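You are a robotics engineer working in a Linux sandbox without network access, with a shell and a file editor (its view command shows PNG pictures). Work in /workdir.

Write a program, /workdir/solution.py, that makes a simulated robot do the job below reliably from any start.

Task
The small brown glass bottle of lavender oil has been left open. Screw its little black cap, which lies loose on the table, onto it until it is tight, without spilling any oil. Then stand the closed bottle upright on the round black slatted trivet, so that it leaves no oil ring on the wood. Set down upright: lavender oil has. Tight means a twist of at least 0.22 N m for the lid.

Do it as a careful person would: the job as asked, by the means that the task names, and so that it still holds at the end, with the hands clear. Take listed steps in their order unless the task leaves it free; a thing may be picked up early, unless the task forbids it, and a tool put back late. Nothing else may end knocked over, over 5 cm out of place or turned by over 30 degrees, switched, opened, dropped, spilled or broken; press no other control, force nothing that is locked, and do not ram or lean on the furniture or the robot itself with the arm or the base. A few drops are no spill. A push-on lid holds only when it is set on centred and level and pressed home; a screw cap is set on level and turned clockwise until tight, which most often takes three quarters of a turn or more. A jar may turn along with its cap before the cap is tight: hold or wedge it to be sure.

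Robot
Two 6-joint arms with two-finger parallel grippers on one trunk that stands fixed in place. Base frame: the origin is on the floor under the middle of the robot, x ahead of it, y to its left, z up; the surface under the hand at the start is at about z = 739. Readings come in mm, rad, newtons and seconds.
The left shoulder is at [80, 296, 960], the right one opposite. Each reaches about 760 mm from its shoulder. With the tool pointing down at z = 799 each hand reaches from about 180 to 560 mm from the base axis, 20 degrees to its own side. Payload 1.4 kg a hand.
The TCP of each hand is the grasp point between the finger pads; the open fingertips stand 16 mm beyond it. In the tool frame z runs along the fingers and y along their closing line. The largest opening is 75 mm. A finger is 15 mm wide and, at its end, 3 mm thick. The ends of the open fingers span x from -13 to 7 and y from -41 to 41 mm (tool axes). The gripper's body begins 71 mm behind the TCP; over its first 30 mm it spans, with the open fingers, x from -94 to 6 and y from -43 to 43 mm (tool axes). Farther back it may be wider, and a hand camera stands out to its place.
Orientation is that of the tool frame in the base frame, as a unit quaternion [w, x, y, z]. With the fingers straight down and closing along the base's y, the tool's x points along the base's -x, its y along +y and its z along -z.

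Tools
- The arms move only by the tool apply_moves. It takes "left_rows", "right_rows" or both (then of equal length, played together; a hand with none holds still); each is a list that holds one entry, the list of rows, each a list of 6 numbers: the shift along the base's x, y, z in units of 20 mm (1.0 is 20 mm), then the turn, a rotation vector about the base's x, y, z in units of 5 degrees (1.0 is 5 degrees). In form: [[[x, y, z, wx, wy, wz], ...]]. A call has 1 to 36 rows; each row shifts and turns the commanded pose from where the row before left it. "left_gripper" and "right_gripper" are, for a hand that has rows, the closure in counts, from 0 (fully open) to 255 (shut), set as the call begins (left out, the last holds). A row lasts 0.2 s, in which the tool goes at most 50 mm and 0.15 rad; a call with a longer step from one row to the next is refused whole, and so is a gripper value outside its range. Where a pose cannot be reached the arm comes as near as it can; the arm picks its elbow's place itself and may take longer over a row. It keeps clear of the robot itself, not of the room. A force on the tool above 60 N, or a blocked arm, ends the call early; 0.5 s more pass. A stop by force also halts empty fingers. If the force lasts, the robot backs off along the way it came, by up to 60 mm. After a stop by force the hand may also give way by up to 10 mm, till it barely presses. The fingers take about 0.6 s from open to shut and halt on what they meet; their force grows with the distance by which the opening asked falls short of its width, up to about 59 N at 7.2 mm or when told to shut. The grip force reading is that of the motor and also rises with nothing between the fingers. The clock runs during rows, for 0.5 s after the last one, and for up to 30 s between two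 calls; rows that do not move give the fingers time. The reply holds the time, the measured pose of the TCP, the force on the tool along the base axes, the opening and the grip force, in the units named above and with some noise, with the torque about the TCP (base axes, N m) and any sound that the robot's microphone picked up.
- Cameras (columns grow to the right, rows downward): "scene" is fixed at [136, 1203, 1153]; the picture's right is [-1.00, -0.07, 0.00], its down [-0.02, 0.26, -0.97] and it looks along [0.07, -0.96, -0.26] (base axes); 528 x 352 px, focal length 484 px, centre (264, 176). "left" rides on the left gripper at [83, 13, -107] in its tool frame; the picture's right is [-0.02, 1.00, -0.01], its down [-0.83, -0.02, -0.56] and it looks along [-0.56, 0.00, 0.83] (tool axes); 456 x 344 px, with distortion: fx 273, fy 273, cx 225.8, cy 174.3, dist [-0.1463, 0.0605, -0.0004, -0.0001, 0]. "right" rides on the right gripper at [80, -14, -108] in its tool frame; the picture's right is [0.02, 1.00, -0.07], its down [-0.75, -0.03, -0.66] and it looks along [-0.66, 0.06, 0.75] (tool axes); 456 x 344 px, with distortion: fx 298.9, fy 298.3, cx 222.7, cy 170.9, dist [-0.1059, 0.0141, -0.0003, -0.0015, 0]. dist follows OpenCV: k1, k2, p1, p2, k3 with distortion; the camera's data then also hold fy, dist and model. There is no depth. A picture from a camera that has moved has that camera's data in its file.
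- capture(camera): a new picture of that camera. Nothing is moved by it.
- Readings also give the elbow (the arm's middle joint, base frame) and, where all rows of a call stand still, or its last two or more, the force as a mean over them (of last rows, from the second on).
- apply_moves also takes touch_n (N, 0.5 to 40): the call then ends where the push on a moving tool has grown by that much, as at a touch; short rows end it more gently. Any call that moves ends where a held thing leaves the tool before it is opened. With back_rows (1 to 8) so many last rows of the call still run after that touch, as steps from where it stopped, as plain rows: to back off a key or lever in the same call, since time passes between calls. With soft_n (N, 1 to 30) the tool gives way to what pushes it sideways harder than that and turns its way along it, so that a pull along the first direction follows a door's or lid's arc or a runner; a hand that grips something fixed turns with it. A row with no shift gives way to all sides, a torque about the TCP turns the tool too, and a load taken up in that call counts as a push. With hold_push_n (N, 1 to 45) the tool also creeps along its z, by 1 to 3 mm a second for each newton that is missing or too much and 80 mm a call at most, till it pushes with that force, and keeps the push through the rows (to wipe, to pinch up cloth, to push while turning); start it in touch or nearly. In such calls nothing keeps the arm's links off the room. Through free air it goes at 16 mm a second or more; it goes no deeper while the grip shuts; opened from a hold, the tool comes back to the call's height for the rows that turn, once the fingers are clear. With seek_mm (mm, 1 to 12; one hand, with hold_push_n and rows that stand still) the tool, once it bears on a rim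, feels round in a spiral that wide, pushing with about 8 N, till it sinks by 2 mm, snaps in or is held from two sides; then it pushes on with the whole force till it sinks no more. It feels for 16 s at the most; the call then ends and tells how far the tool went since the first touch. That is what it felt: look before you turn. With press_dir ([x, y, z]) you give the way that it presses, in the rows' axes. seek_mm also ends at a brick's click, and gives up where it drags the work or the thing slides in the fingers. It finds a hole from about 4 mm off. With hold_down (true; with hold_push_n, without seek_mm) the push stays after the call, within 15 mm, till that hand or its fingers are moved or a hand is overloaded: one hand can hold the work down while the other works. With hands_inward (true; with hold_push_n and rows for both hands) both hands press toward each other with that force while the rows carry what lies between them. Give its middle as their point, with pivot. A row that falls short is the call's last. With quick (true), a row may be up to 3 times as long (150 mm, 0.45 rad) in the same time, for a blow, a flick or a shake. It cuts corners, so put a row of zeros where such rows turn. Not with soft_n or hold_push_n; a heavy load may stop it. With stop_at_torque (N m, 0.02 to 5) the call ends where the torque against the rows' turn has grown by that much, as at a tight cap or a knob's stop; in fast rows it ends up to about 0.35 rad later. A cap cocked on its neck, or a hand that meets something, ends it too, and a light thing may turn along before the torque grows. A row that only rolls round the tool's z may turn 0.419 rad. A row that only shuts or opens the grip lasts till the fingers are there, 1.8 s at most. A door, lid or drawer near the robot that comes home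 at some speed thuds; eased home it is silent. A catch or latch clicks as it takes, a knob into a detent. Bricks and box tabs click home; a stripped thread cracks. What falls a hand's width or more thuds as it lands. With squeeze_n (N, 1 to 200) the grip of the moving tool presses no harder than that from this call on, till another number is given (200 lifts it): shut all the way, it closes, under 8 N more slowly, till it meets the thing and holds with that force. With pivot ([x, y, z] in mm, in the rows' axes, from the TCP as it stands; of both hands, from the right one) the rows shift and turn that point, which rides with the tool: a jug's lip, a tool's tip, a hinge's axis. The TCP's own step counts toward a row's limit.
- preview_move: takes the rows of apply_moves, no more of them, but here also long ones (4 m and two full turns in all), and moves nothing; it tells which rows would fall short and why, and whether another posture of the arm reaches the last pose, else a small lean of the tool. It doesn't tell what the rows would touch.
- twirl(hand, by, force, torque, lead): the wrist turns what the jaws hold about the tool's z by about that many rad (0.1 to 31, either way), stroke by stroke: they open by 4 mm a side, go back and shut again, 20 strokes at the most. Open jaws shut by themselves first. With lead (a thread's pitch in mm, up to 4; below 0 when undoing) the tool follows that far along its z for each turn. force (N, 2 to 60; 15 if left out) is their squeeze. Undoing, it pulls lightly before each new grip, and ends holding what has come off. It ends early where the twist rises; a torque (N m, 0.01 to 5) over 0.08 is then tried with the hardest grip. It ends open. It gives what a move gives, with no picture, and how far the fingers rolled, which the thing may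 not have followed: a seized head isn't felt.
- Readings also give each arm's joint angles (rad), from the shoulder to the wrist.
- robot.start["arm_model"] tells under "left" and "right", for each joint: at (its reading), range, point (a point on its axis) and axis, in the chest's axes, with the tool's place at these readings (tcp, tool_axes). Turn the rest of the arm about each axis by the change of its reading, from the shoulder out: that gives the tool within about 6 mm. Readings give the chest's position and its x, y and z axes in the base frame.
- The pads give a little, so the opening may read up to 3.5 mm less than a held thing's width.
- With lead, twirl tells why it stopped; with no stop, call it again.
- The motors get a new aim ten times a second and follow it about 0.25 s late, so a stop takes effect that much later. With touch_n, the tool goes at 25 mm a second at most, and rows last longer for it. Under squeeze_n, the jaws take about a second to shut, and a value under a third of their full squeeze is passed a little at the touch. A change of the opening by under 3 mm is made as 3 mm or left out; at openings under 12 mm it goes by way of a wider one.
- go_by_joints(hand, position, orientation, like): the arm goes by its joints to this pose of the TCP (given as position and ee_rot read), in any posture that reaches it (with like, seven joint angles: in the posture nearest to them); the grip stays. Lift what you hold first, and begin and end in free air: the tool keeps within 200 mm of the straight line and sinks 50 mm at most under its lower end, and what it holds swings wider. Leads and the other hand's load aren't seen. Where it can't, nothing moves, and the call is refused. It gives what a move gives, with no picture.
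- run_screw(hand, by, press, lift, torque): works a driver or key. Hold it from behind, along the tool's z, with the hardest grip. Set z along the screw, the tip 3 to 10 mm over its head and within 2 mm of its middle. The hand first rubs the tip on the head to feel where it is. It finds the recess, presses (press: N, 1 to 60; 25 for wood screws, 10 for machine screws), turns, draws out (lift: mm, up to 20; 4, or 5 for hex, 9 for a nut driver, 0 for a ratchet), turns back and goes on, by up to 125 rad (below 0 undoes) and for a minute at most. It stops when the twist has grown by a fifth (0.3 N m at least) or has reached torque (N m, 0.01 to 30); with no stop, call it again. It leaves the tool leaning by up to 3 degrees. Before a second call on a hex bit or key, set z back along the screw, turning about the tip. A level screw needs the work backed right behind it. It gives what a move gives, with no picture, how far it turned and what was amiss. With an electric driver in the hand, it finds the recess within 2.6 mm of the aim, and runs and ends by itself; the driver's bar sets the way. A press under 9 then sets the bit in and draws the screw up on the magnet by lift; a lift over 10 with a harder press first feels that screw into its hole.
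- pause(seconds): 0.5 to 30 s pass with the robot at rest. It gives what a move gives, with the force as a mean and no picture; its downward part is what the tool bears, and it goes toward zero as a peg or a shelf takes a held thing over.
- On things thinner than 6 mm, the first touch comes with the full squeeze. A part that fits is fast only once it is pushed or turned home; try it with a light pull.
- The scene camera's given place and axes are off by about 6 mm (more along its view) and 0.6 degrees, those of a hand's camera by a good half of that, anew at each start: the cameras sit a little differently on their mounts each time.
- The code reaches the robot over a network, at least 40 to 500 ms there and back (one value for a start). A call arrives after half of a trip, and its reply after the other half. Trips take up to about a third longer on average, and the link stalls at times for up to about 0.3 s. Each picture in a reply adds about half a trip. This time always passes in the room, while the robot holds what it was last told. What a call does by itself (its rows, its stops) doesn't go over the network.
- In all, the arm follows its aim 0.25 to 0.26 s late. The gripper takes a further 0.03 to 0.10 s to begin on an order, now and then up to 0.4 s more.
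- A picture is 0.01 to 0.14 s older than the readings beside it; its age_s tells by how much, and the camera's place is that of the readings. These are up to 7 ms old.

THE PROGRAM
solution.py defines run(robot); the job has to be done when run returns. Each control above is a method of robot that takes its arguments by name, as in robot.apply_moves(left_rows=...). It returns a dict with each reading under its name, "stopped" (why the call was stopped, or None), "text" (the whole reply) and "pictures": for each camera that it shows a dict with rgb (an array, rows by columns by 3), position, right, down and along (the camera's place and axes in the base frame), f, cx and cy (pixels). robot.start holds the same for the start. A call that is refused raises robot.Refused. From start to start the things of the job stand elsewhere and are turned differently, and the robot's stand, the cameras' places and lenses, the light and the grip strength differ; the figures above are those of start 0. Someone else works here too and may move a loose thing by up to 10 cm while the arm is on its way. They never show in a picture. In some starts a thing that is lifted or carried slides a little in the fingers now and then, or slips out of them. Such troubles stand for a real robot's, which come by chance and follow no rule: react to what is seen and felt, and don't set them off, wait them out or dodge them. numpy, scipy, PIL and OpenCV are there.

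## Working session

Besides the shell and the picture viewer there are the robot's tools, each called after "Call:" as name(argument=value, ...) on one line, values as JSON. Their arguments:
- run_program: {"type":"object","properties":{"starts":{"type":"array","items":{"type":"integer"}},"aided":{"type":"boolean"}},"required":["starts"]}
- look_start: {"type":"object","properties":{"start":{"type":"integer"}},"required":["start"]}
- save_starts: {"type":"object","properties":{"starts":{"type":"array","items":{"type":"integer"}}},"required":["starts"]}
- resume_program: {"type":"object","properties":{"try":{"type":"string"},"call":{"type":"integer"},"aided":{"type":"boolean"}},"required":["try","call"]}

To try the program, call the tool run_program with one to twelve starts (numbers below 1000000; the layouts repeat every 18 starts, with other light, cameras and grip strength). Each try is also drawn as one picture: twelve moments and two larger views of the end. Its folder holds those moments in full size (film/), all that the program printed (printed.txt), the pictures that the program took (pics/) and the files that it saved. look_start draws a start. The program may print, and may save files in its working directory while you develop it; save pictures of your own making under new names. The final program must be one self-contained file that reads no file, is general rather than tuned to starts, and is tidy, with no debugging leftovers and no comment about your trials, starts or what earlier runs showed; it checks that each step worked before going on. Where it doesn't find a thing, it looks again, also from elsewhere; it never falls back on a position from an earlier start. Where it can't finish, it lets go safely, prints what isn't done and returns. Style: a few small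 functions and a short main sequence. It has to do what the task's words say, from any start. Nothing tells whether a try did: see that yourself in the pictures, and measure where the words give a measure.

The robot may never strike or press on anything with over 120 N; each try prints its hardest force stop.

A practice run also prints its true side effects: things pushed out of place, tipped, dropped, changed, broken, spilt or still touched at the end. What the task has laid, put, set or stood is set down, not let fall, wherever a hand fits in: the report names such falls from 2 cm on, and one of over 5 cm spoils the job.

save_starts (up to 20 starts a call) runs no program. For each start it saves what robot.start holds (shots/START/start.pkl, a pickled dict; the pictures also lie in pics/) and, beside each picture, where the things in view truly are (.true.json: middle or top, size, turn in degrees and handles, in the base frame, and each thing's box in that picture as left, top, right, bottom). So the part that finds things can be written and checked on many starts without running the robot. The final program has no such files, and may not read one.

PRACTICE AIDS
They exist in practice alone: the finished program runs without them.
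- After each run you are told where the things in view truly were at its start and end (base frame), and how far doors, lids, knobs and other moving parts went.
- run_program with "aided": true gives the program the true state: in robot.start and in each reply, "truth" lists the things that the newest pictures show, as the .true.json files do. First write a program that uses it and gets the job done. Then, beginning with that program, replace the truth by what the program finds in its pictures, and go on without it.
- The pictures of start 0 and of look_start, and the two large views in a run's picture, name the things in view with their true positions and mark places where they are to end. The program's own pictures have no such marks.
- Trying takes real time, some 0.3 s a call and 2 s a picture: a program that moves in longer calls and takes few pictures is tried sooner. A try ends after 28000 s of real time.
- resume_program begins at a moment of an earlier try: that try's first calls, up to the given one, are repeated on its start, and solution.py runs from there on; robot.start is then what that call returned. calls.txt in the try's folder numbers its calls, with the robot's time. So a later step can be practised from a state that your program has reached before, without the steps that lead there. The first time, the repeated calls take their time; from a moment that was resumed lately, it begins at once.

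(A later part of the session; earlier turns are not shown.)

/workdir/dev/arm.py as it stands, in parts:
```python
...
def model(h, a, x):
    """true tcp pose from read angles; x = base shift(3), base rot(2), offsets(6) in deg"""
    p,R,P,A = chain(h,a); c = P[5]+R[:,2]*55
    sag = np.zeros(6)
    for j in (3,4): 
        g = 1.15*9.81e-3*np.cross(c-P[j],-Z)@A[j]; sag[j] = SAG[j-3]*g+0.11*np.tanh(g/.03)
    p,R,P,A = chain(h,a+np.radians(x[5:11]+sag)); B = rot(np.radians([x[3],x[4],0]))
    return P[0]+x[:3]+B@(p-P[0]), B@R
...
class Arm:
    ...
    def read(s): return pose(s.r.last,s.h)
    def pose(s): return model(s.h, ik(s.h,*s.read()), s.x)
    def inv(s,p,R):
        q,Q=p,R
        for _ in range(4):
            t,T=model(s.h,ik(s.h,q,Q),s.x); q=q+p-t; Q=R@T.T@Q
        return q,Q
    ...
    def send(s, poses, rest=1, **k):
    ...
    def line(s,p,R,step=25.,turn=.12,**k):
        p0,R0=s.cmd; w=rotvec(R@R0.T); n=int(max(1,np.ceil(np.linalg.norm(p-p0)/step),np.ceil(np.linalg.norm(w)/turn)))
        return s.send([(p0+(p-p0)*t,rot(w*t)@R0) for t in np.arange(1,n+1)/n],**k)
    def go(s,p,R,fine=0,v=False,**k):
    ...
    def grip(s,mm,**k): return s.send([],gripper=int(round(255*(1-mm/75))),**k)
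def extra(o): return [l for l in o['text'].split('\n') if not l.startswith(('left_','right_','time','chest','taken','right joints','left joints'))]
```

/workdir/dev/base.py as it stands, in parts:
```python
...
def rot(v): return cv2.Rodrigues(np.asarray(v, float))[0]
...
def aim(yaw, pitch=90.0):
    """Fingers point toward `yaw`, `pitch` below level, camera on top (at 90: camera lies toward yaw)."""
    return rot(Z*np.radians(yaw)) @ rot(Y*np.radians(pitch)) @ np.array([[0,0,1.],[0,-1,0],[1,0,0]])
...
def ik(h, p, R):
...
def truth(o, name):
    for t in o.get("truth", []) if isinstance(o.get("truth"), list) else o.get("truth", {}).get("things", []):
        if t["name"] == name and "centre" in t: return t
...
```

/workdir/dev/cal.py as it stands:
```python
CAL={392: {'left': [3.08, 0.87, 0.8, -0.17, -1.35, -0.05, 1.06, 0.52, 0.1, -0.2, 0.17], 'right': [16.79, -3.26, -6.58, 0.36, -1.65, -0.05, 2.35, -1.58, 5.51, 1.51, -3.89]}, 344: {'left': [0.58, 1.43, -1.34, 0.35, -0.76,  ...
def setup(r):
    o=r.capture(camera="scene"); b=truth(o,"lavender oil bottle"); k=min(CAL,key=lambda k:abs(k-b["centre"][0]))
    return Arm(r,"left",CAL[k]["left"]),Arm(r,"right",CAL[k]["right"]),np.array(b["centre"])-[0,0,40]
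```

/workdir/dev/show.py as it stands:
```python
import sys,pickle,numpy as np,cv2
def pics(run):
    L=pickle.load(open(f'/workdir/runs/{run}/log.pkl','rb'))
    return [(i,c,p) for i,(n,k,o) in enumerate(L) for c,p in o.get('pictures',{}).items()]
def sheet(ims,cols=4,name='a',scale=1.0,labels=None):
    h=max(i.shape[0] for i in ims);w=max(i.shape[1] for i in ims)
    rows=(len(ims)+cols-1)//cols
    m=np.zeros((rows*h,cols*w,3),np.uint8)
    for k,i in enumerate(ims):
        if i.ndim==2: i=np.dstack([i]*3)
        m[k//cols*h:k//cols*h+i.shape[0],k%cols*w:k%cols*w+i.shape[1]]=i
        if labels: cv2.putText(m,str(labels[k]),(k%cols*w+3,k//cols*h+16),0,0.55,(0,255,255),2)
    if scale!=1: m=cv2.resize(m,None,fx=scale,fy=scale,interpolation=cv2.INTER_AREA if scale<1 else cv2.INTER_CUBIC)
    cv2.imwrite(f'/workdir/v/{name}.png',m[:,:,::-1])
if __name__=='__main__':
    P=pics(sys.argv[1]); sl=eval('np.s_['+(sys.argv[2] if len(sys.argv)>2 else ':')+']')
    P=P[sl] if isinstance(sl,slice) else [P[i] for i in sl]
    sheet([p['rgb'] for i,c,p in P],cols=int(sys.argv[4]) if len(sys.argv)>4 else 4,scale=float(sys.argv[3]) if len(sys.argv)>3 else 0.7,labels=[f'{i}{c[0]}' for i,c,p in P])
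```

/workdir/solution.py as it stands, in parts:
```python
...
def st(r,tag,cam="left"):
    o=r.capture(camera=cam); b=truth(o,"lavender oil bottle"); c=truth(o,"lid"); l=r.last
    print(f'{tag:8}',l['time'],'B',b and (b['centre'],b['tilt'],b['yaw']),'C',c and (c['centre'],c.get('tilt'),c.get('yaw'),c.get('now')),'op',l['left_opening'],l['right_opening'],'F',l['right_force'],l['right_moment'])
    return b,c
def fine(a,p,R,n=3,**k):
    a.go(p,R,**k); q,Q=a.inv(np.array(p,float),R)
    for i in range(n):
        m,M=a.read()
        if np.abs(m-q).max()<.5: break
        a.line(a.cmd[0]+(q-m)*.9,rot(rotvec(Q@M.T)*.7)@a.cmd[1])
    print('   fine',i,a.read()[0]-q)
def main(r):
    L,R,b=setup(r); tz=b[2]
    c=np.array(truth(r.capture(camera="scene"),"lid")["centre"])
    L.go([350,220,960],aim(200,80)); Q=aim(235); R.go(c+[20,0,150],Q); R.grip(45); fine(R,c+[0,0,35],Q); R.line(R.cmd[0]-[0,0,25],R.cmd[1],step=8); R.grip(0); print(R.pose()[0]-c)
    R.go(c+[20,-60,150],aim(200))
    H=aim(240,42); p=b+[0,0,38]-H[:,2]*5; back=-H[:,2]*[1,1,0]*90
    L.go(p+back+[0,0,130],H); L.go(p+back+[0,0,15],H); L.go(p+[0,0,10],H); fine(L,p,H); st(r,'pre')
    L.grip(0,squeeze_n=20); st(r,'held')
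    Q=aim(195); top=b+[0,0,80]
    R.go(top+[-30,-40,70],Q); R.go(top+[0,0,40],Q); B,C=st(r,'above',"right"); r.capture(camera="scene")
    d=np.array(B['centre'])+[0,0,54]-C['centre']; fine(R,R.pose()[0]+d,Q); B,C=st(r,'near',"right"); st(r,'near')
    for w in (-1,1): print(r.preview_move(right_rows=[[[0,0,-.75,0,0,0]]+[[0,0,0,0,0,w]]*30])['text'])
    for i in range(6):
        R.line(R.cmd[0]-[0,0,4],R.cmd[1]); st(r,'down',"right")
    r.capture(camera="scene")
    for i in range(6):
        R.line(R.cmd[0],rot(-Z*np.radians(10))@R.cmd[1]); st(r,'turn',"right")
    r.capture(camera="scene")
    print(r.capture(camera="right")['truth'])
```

Call:
run_program(starts=[21], aided=true)

```text
start 21: the program ran to its end; ended at 48 s after 59 calls; force stops 0; side effects: lavender oil is still touched; lavender oil/cap is still touched; picture: runs/011_start21/film.png
truly, at the start (base frame, mm): lavender oil bottle middle [392.0, -47.0, 776.0], turned -150.0 degrees; trivet top [301.0, 231.0, 754.0], turned -135.0 degrees; lid middle [251.0, -67.0, 745.0], turned 63.0 degrees; trivet middle [301.0, 231.0, 745.0], turned -135.0 degrees; wooden spoon middle [598.0, -272.0, 899.0], turned -139.0 degrees; small cooking pot middle [555.0, -283.0, 848.0], turned 97.0 degrees; double hot plate plug middle [588.0, 77.0, 789.0], turned 7.0 degrees; double hot plate cord middle [562.0, -44.0, 746.0]
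truly, at the end (base frame, mm): lavender oil bottle middle [393.0, -48.0, 777.0], turned -151.0 degrees; trivet top [301.0, 231.0, 754.0], turned -135.0 degrees; lid middle [377.0, -64.0, 823.0], turned -36.0 degrees; double hot plate cord middle [562.0, -44.0, 746.0]; trivet middle [301.0, 231.0, 745.0], turned -135.0 degrees; double hot plate middle [591.0, -422.0, 769.0], turned 104.0 degrees
2.5 F [0.2, -7.8, 8.1] [0.43, 0.21, 0.03]
!! right None ['the left forearm leant on something, up to 6 N', 'stops so far: 1']
down     40.1 B ([391.0, -47.0, 777.0], 3, -152.0) C ([393.0, -67.0, 822.0], 4, 22.0, None) op 31.2 22.5 F [2.8, -6.0, 9.8] [0.48, 0.22, 0.0]
!! right None ['the left forearm leant on something, up to 8 N', 'stops so far: 1']
turn     41.5 B ([391.0, -47.0, 777.0], 2, -152.0) C ([391.0, -66.0, 822.0], 4, 14.0, None) op 31.2 22.5 F [2.4, -7.2, 10.4] [1.02, -0.25, 0.13]
!! right None ['the left forearm leant on something, up to 10 N', 'stops so far: 1']
turn     42.8 B ([392.0, -47.0, 777.0], 2, -152.0) C ([388.0, -67.0, 823.0], 5, 4.0, None) op 31.2 22.5 F [-1.6, -9.0, 8.5] [1.1, -0.41, 0.12]
!! right None ['the left forearm leant on something, up to 10 N', 'stops so far: 1']
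turn     44.1 B ([392.0, -47.0, 777.0], 1, -152.0) C ([384.0, -67.0, 823.0], 6, -5.0, None) op 31.2 22.5 F [-0.9, -8.5, 11.6] [1.01, -0.48, 0.14]
!! right None ['the left forearm leant on something, up to 10 N', 'stops so far: 1']
turn     45.5 B ([393.0, -48.0, 777.0], 1, -151.0) C ([381.0, -67.0, 822.0], 7, -15.0, None) op 31.2 22.5 F [-3.7, -9.3, 9.5] [0.59, -0.43, 0.17]
!! right None ['the left forearm leant on something, up to 11 N', 'stops so far: 1']
turn     46.7 B ([393.0, -48.0, 777.0], 1, -151.0) C ([380.0, -66.0, 823.0], 8, -26.0, None) op 31.2 22.5 F [-2.6, -5.4, 11.7] [-0.06, -0.06, 0.06]
!! right None ['the left forearm leant on something, up to 5 N', 'stops so far: 1']
turn     48.0 B ([393.0, -48.0, 777.0], 1, -151.0) C ([377.0, -64.0, 823.0], 9, -36.0, None) op 31.2 22.5 F [0.2, -5.9, 12.7] [-0.17, 0.12, 0.11]
[{'name': 'lavender oil bottle', 'centre': [393.0, -48.0, 777.0], 'size': [32.0, 32.0, 80.0], 'yaw': -151.0, 'tilt': 1, 'foot_top_z': [736.0, 817.0]}, {'name': 'trivet', 'top': [301.0, 231.0, 754.0], 'size': [114.0, 114.0], 'yaw': -135.0}, {'name': 'lid', 'centre': [377.0, -64.0, 823.0], 'size': [24.0, 24.0, 18.0], 'yaw': -36.0, 'tilt': 9, 'foot_top_z': [812.0, 834.0]}, {'name': 'double hot plate cord', 'centre': [562.0, -44.0, 746.0], 'corners': [[559.0, -178.0, 758.0], [559.0, -178.0, 758.0], [591.0, 65.0, 739.0], [585.0, 69.0, 746.0]], 'top_z': 759.0}, {'name': 'trivet', 'centre': [301.0, 231.0, 745.0], 'size': [168.0, 168.0, 18.0], 'yaw': -135.0, 'tilt': 0, 'foot_top_z': [736.0, 754.0]}, {'name': 'double hot plate', 'centre': [591.0, -422.0, 769.0], 'size': [486.0, 232.0, 66.0], 'yaw': 104.0, 'tilt': 0, 'foot_top_z': [736.0, 802.0]}]
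```

```bash
cd /workdir && head -24 runs/011_start21/printed.txt | cut -c1-250; cd dev; python3 show.py 011_start21 6,7,8,9,10,17 0.85 3
```

```text
   fine 1 [0.26 0.23 0.15]
[-0.14 -0.19  9.84]
!! left stopped in row 6 (left hand): the arm was blocked; the commanded pose is now the measured one ['the left forearm leant on something, up to 35 N', 'stops so far: 1', 'stopped in row 6 (left hand): the arm was blocked; the commanded pose is now
!! left None ['stops so far: 1']
!! left None ['stops so far: 1']
!! left None ['stops so far: 1']
!! left None ['stops so far: 1']
!! left None ['stops so far: 1']
   fine 2 [-0.07  0.53  0.07]
pre      22.8 B ([392.0, -47.0, 776.0], 0, -150.0) C ([268.0, -127.0, 879.0], 1, 28.0, None) op 75.0 22.5 F [-0.4, 0.7, -1.3] [-0.02, -0.03, 0.02]
!! left None ['stops so far: 1']
held     26.6 B ([393.0, -48.0, 776.0], 0, -150.0) C ([268.0, -127.0, 879.0], 1, 28.0, None) op 31.2 22.5 F [0.0, -0.8, -1.2] [0.02, -0.04, 0.0]
!! right None ['stops so far: 1']
!! right None ['the left forearm leant on something, up to 5 N', 'stops so far: 1']
above    29.9 B ([393.0, -47.0, 776.0], 1, -151.0) C ([386.0, -70.0, 853.0], 5, 23.0, None) op 31.2 22.5 F [-5.0, -8.5, 2.0] [0.2, -0.02, 0.01]
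!! right None ['the left forearm leant on something, up to 4 N', 'stops so far: 1']
!! right None ['right hand out of reach, approached as far as the arm can: row 1 (row 1: the arm would meet the other arm; short by 11.0 mm and 0.017 rad)', 'the left forearm leant on something, up to 6 N', 'stops so far: 1']
!! right None ['right hand out of reach, approached as far as the arm can: row 1 (row 1: the arm would meet the other arm; short by 18.0 mm and 0.035 rad)', 'the left forearm leant on something, up to 6 N', 'stops so far: 1']
!! right None ['right hand out of reach, approached as far as the arm can: row 1 (row 1: the arm would meet the other arm; short by 18.0 mm and 0.035 rad)', 'the left forearm leant on something, up to 6 N', 'stops so far: 1']
   fine 2 [ -1.48 -19.43   4.37]
near     33.4 B ([392.0, -47.0, 777.0], 2, -152.0) C ([392.0, -67.0, 836.0], 4, 22.0, None) op 31.2 22.5 F [-2.3, -9.8, 4.6] [0.72, 0.01, -0.04]
near     33.4 B ([392.0, -47.0, 777.0], 2, -152.0) C ([392.0, -67.0, 836.0], 4, 22.0, None) op 31.2 22.5 F [-2.3, -9.8, 4.6] [0.72, 0.01, -0.04]
right hand would fall short: row 21, 22, 23, 24, 25, 26, 27, 28, 29, 30, 31 (row 21: joint 6 at its end (1 is at the shoulder); short by 1.0 mm and 0.087 rad; no clear posture reaches the last pose from here)
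right hand would fall short: row 3, 4, 5, 6, 7, 8, 9, 10, 11, 12, 13, 14, 15, 16, 17, 18, 19, 20, 21, 22, 23, 24, 25, 26, 27, 28, 29, 30, 31 (row 3: the arm would meet the other arm; short by 0.0 mm and 0.087 rad; another posture of the arm reaches t
```

View /workdir/v/a.png

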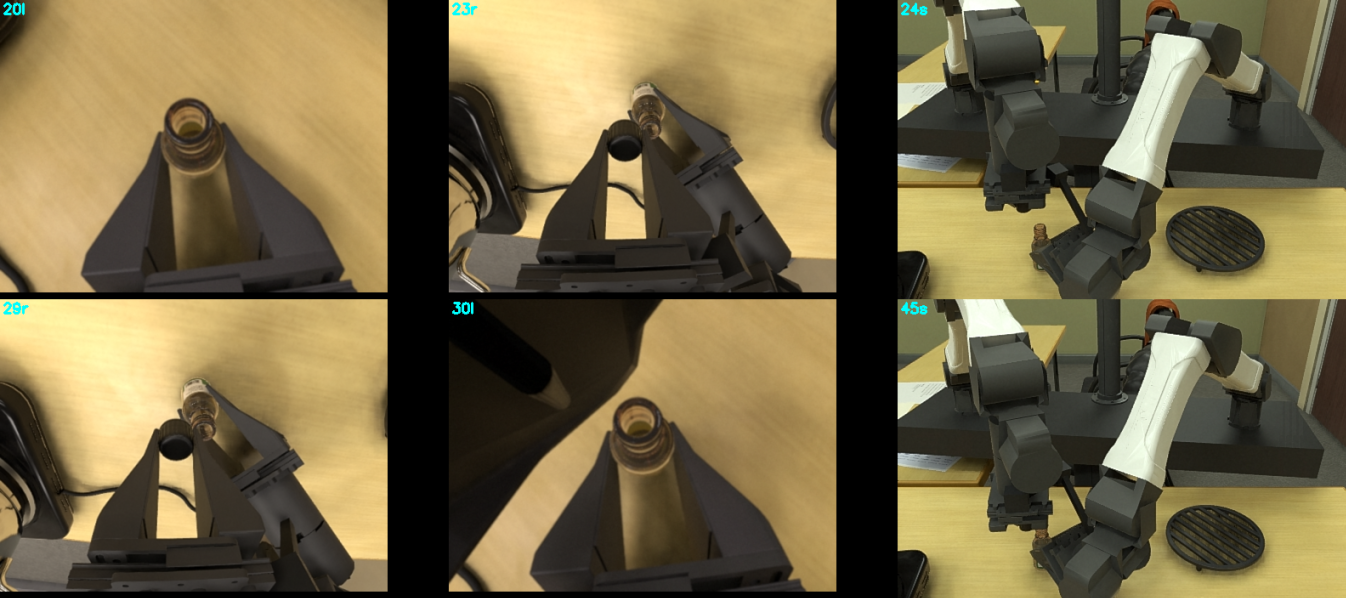

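```bash
cd /workdir
sed -i "s/'left joints'))\]/'left joints','stops so far'))]/" dev/arm.py
python3 - <<'EOF'
s=open('/workdir/dev/e4.py').read()
s=s[:s.index('def main')]
open('/workdir/dev/e4lib.py','w').write(s+'''
G=np.array([-3,0,10.])
def orbit(a,deg,step=5,dz=0,**k):
    p,R=a.cmd; t,T=model(a.h,ik(a.h,p,R),a.x); c=t+T@G; n=int(np.ceil(abs(deg)/step)); P=[]
    for i in range(1,n+1):
        Q=rot(Z*np.radians(deg*i/n))@T; P.append(a.inv(c-Q@G+Z*dz*i/n,Q))
    return a.send(P,**k)
def prep(r,off=(0,0)):
    L,R,b=setup(r); tz=b[2]
    c=np.array(truth(r.capture(camera="scene"),"lid")["centre"])
    L.go([350,220,960],aim(200,80)); Q=aim(170,70); R.go(c+[20,0,150],Q); R.grip(45); fine(R,c-Q@G+[0,0,25],Q); R.line(R.cmd[0]-[0,0,25],R.cmd[1],step=8); R.grip(0); print(Q.T@(c-R.pose()[0]))
    R.go(c+[0,0,80],Q); R.go(c+[20,-100,130],Q)
    H=aim(252,40); p=b+[0,0,42]-H[:,2]*8
    L.go(p+[0,0,130],H); L.go(p+[0,0,10],H); fine(L,p,H); st(r,'pre')
    L.grip(0); st(r,'held')
    Q=aim(160,70); top=b+[0,0,89]-Q@G
    R.go(top+[-10,-50,25],Q); R.go(top+[0,0,15],Q); B,C=st(r,'above',"right"); r.capture(camera="scene")
    d=np.array(B['centre'])+[*off,54]-C['centre']; fine(R,R.pose()[0]+d,Q); B,C=st(r,'near',"right"); r.capture(camera="left")
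    return L,R,b
''')
EOF
cat > dev/e4.py <<'EOF'
def main(r):
    L,R,b=prep(r)
    for i in range(5):
        R.line(R.cmd[0]-[0,0,4],R.cmd[1]); st(r,'down',"right")
    r.capture(camera="scene")
    for k in range(5):
        for i in range(2):
            orbit(R,-30); st(r,'turn',"right")
        r.capture(camera="scene")
        if k==0: R.line(R.read()[0],R.cmd[1])
        R.grip(36); st(r,'open'); orbit(R,60,7); R.grip(0)
EOF
cat dev/base.py dev/vis0.py dev/arm.py dev/cal.py dev/e4lib.py dev/e4.py > solution.py
```

```text
(no output)
```

Call:
run_program(starts=[21], aided=true)

```text
start 21: the program ran to its end; ended at 82 s after 87 calls; force stops 0; side effects: lavender oil is still touched; lavender oil/cap is still touched; picture: runs/012_start21/film.png
truly, at the start (base frame, mm): lavender oil bottle middle [392.0, -47.0, 776.0], turned -150.0 degrees; trivet top [301.0, 231.0, 754.0], turned -135.0 degrees; lid middle [251.0, -67.0, 745.0], turned 63.0 degrees; trivet middle [301.0, 231.0, 745.0], turned -135.0 degrees; wooden spoon middle [598.0, -272.0, 899.0], turned -139.0 degrees; small cooking pot middle [555.0, -283.0, 848.0], turned 97.0 degrees; double hot plate plug middle [588.0, 77.0, 789.0], turned 7.0 degrees; double hot plate cord middle [562.0, -44.0, 746.0]
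truly, at the end (base frame, mm): lavender oil bottle middle [392.0, -49.0, 777.0], turned -152.0 degrees; trivet top [301.0, 231.0, 754.0], turned -135.0 degrees; lid middle [392.0, -49.0, 811.0], turned 142.0 degrees; double hot plate cord middle [562.0, -44.0, 746.0]; double hot plate plug middle [588.0, 77.0, 789.0], turned 7.0 degrees; small cooking pot middle [555.0, -283.0, 848.0], turned 97.0 degrees; trivet middle [301.0, 231.0, 745.0], turned -135.0 degrees; double hot plate middle [591.0, -422.0, 769.0], turned 104.0 degrees
.5, 0.3, 1.3] [-0.08, -0.01, 0.03]
down     35.2 B ([395.0, -49.0, 776.0], 0, -150.0) C ([396.0, -48.0, 817.0], 0, 53.0, None) op 30.3 22.5 F [0.3, -0.3, 1.2] [-0.07, -0.04, 0.03]
down     36.3 B ([395.0, -49.0, 776.0], 0, -150.0) C ([395.0, -48.0, 814.0], 0, 53.0, None) op 30.3 22.5 F [-1.5, -1.5, 0.8] [-0.02, 0.15, 0.05]
turn     38.5 B ([395.0, -49.0, 776.0], 0, -150.0) C ([395.0, -48.0, 814.0], 0, 23.0, None) op 30.3 22.5 F [4.9, 1.7, 3.7] [-0.29, -0.06, 0.01]
turn     40.5 B ([395.0, -49.0, 776.0], 0, -150.0) C ([395.0, -49.0, 813.0], 0, -7.0, None) op 30.3 22.5 F [2.7, 0.6, 3.6] [-0.47, 0.05, 0.02]
open     42.5 B ([395.0, -49.0, 776.0], 0, -150.0) C ([395.0, -48.0, 813.0], 0, -7.0, None) op 30.3 35.4 F [0.3, 0.4, -0.4] [0.01, 0.0, -0.03]
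turn     48.3 B ([395.0, -48.0, 776.0], 0, -150.0) C ([395.0, -48.0, 813.0], 1, -35.0, None) op 30.3 22.8 F [4.6, 0.3, 2.8] [-0.07, -0.12, 0.09]
turn     50.3 B ([395.0, -48.0, 776.0], 1, -150.0) C ([395.0, -48.0, 813.0], 1, -66.0, None) op 30.3 22.8 F [4.5, 1.0, 3.1] [-0.35, -0.03, 0.05]
open     51.6 B ([395.0, -48.0, 776.0], 1, -150.0) C ([396.0, -48.0, 813.0], 1, -66.0, None) op 30.3 35.7 F [1.9, -0.4, 1.1] [0.02, 0.05, 0.11]
turn     57.2 B ([395.0, -48.0, 776.0], 1, -150.0) C ([395.0, -48.0, 812.0], 1, -95.0, None) op 30.3 22.5 F [-0.3, -1.5, 3.2] [-0.07, -0.06, 0.03]
turn     59.3 B ([395.0, -48.0, 776.0], 1, -150.0) C ([396.0, -48.0, 812.0], 1, -125.0, None) op 30.3 22.5 F [4.1, 1.1, 2.9] [-0.43, 0.01, -0.02]
open     60.3 B ([395.0, -48.0, 776.0], 1, -150.0) C ([396.0, -48.0, 812.0], 1, -125.0, None) op 30.3 35.4 F [1.6, 0.8, 1.8] [-0.08, 0.04, 0.01]
turn     65.9 B ([394.0, -48.0, 776.0], 1, -150.0) C ([395.0, -48.0, 812.0], 1, -154.0, None) op 30.3 22.5 F [5.0, 1.8, 1.2] [-0.14, -0.15, 0.02]
turn     68.0 B ([394.0, -48.0, 776.0], 1, -150.0) C ([395.0, -48.0, 811.0], 1, 176.0, None) op 30.3 22.5 F [4.3, 0.9, 2.0] [-0.37, -0.02, 0.05]
open     69.2 B ([395.0, -48.0, 776.0], 1, -150.0) C ([395.0, -48.0, 811.0], 1, 176.0, None) op 30.3 35.7 F [2.5, -0.1, -0.1] [-0.02, 0.06, 0.04]
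turn     74.8 B ([394.0, -48.0, 776.0], 1, -150.0) C ([394.0, -48.0, 811.0], 1, 148.0, None) op 30.3 22.5 F [4.8, 1.4, 2.2] [-0.21, -0.07, 0.17]
turn     76.9 B ([389.0, -49.0, 777.0], 3, -154.0) C ([388.0, -48.0, 811.0], 2, 138.0, None) op 30.0 22.5 F [5.0, -1.0, 4.0] [-0.41, -0.02, 1.36]
open     78.3 B ([392.0, -50.0, 777.0], 0, -152.0) C ([392.0, -49.0, 811.0], 0, 142.0, None) op 30.0 35.4 F [1.5, 0.3, -0.4] [-0.06, 0.04, 0.07]
```

```bash
cd /workdir && head -14 runs/012_start21/printed.txt | cut -c1-200; grep '!!' runs/012_start21/printed.txt; tail -12 runs/012_start21/calls.txt | cut -c1-100; cd dev; python3 show.py 012_start21 7,9,10,15,16,20 0.85 3
```

```text
   fine 2 [-0.59 -0.04 -0.57]
[-2.82 -1.69 10.83]
   fine 1 [ 0.21  0.04 -0.4 ]
pre      21.9 B ([392.0, -47.0, 776.0], 0, -150.0) C ([268.0, -164.0, 859.0], 0, 63.0, None) op 75.0 22.5 F [1.7, 1.1, -1.5] [0.06, 0.02, -0.05]
held     23.1 B ([395.0, -49.0, 776.0], 0, -150.0) C ([268.0, -164.0, 859.0], 0, 63.0, None) op 30.3 22.5 F [0.7, 0.8, -2.1] [0.01, -0.03, -0.07]
above    26.6 B ([395.0, -49.0, 776.0], 0, -150.0) C ([394.0, -51.0, 841.0], 1, 53.0, None) op 30.3 22.5 F [-10.6, -4.5, -0.7] [-0.01, -0.11, -0.03]
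   fine 2 [1.3  0.75 0.1 ]
near     30.7 B ([395.0, -49.0, 776.0], 0, -150.0) C ([396.0, -48.0, 830.0], 0, 53.0, None) op 30.3 22.5 F [1.7, 0.3, -0.1] [-0.05, -0.02, 0.01]
down     31.9 B ([395.0, -49.0, 776.0], 0, -150.0) C ([396.0, -48.0, 828.0], 0, 53.0, None) op 30.3 22.5 F [1.0, 0.3, 1.4] [-0.05, 0.02, -0.02]
down     33.0 B ([395.0, -49.0, 776.0], 0, -150.0) C ([396.0, -48.0, 825.0], 0, 53.0, None) op 30.3 22.5 F [0.0, -1.1, 2.1] [-0.06, -0.02, 0.02]
down     34.1 B ([395.0, -49.0, 776.0], 0, -150.0) C ([396.0, -48.0, 821.0], 0, 53.0, None) op 30.3 22.5 F [-0.5, 0.3, 1.3] [-0.08, -0.01, 0.03]
down     35.2 B ([395.0, -49.0, 776.0], 0, -150.0) C ([396.0, -48.0, 817.0], 0, 53.0, None) op 30.3 22.5 F [0.3, -0.3, 1.2] [-0.07, -0.04, 0.03]
down     36.3 B ([395.0, -49.0, 776.0], 0, -150.0) C ([395.0, -48.0, 814.0], 0, 53.0, None) op 30.3 22.5 F [-1.5, -1.5, 0.8] [-0.02, 0.15, 0.05]
turn     38.5 B ([395.0, -49.0, 776.0], 0, -150.0) C ([395.0, -48.0, 814.0], 0, 23.0, None) op 30.3 22.5 F [4.9, 1.7, 3.7] [-0.29, -0.06, 0.01]
76 69.2 s capture
77 71.9 s apply_moves
78 72.8 s apply_moves
79 74.8 s apply_moves
80 74.9 s capture
81 76.9 s apply_moves
82 77.0 s capture
83 77.1 s capture
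84 78.3 s apply_moves
85 78.3 s capture
86 81.0 s apply_moves
87 81.9 s apply_moves
```

View /workdir/v/a.png

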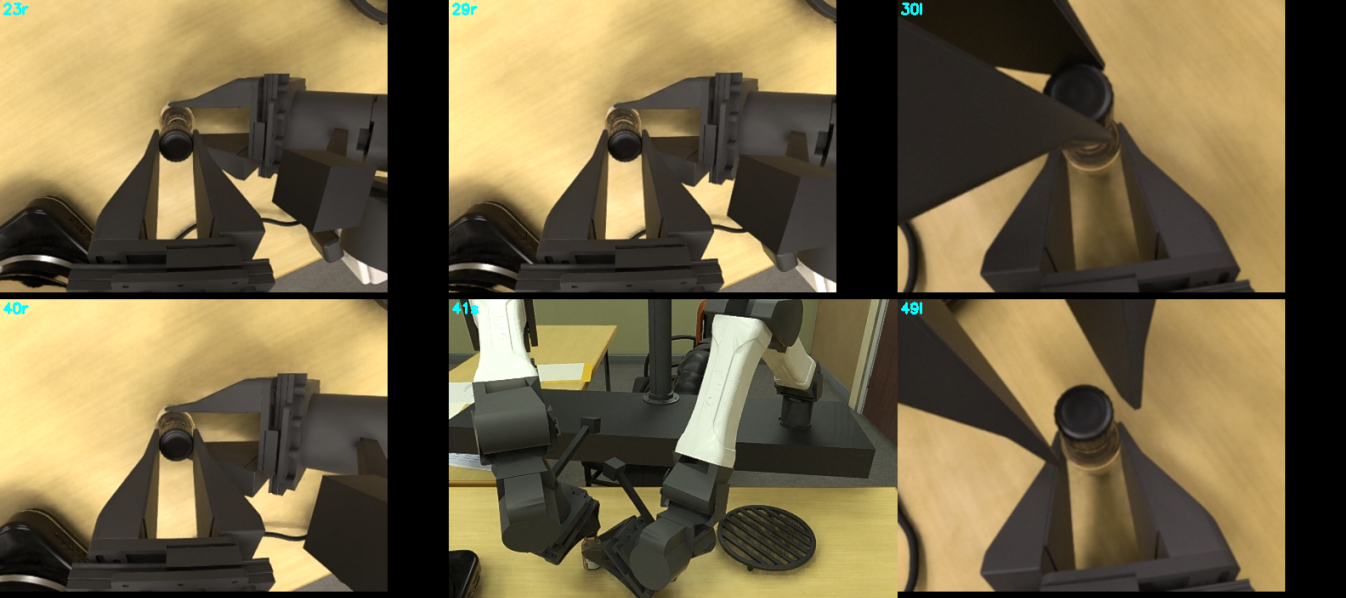

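```bash
cd /workdir && ls dev runs shots && wc -l dev/*.py
```

```text
dev:
arm.py
base.py
cal.py
calib.json
camtrue.py
e1.py
e2.py
e3.py
e4.py
e4lib.py
edgefit.py
grid.py
jfit.py
kin0.py
show.py
stiff.py
tfit.py
tfit2.py
tfit3.py
tfit4.py
vis0.py

runs:
002_start17
004_start2
005_start21
005_start3
005_start39
006_start21
007_start39
007_start57
007_start75
008_start13
008_start14
008_start16
008_start7
009_start21
010_start21
011_start21
012_start21

shots:
0
1
10
1017
11
12
13
14
15
16
17
18
19
2
20
21
22
23
3
35
36
37
4
5
500003
53
6
7
71
8
89
9
   48 dev/arm.py
   68 dev/base.py
    4 dev/cal.py
   32 dev/camtrue.py
   19 dev/e1.py
   38 dev/e2.py
   25 dev/e3.py
   11 dev/e4.py
   30 dev/e4lib.py
   59 dev/edgefit.py
   27 dev/grid.py
   16 dev/jfit.py
   14 dev/kin0.py
   18 dev/show.py
   20 dev/stiff.py
   28 dev/tfit.py
   39 dev/tfit2.py
   14 dev/tfit3.py
   18 dev/tfit4.py
   43 dev/vis0.py
  571 total
```

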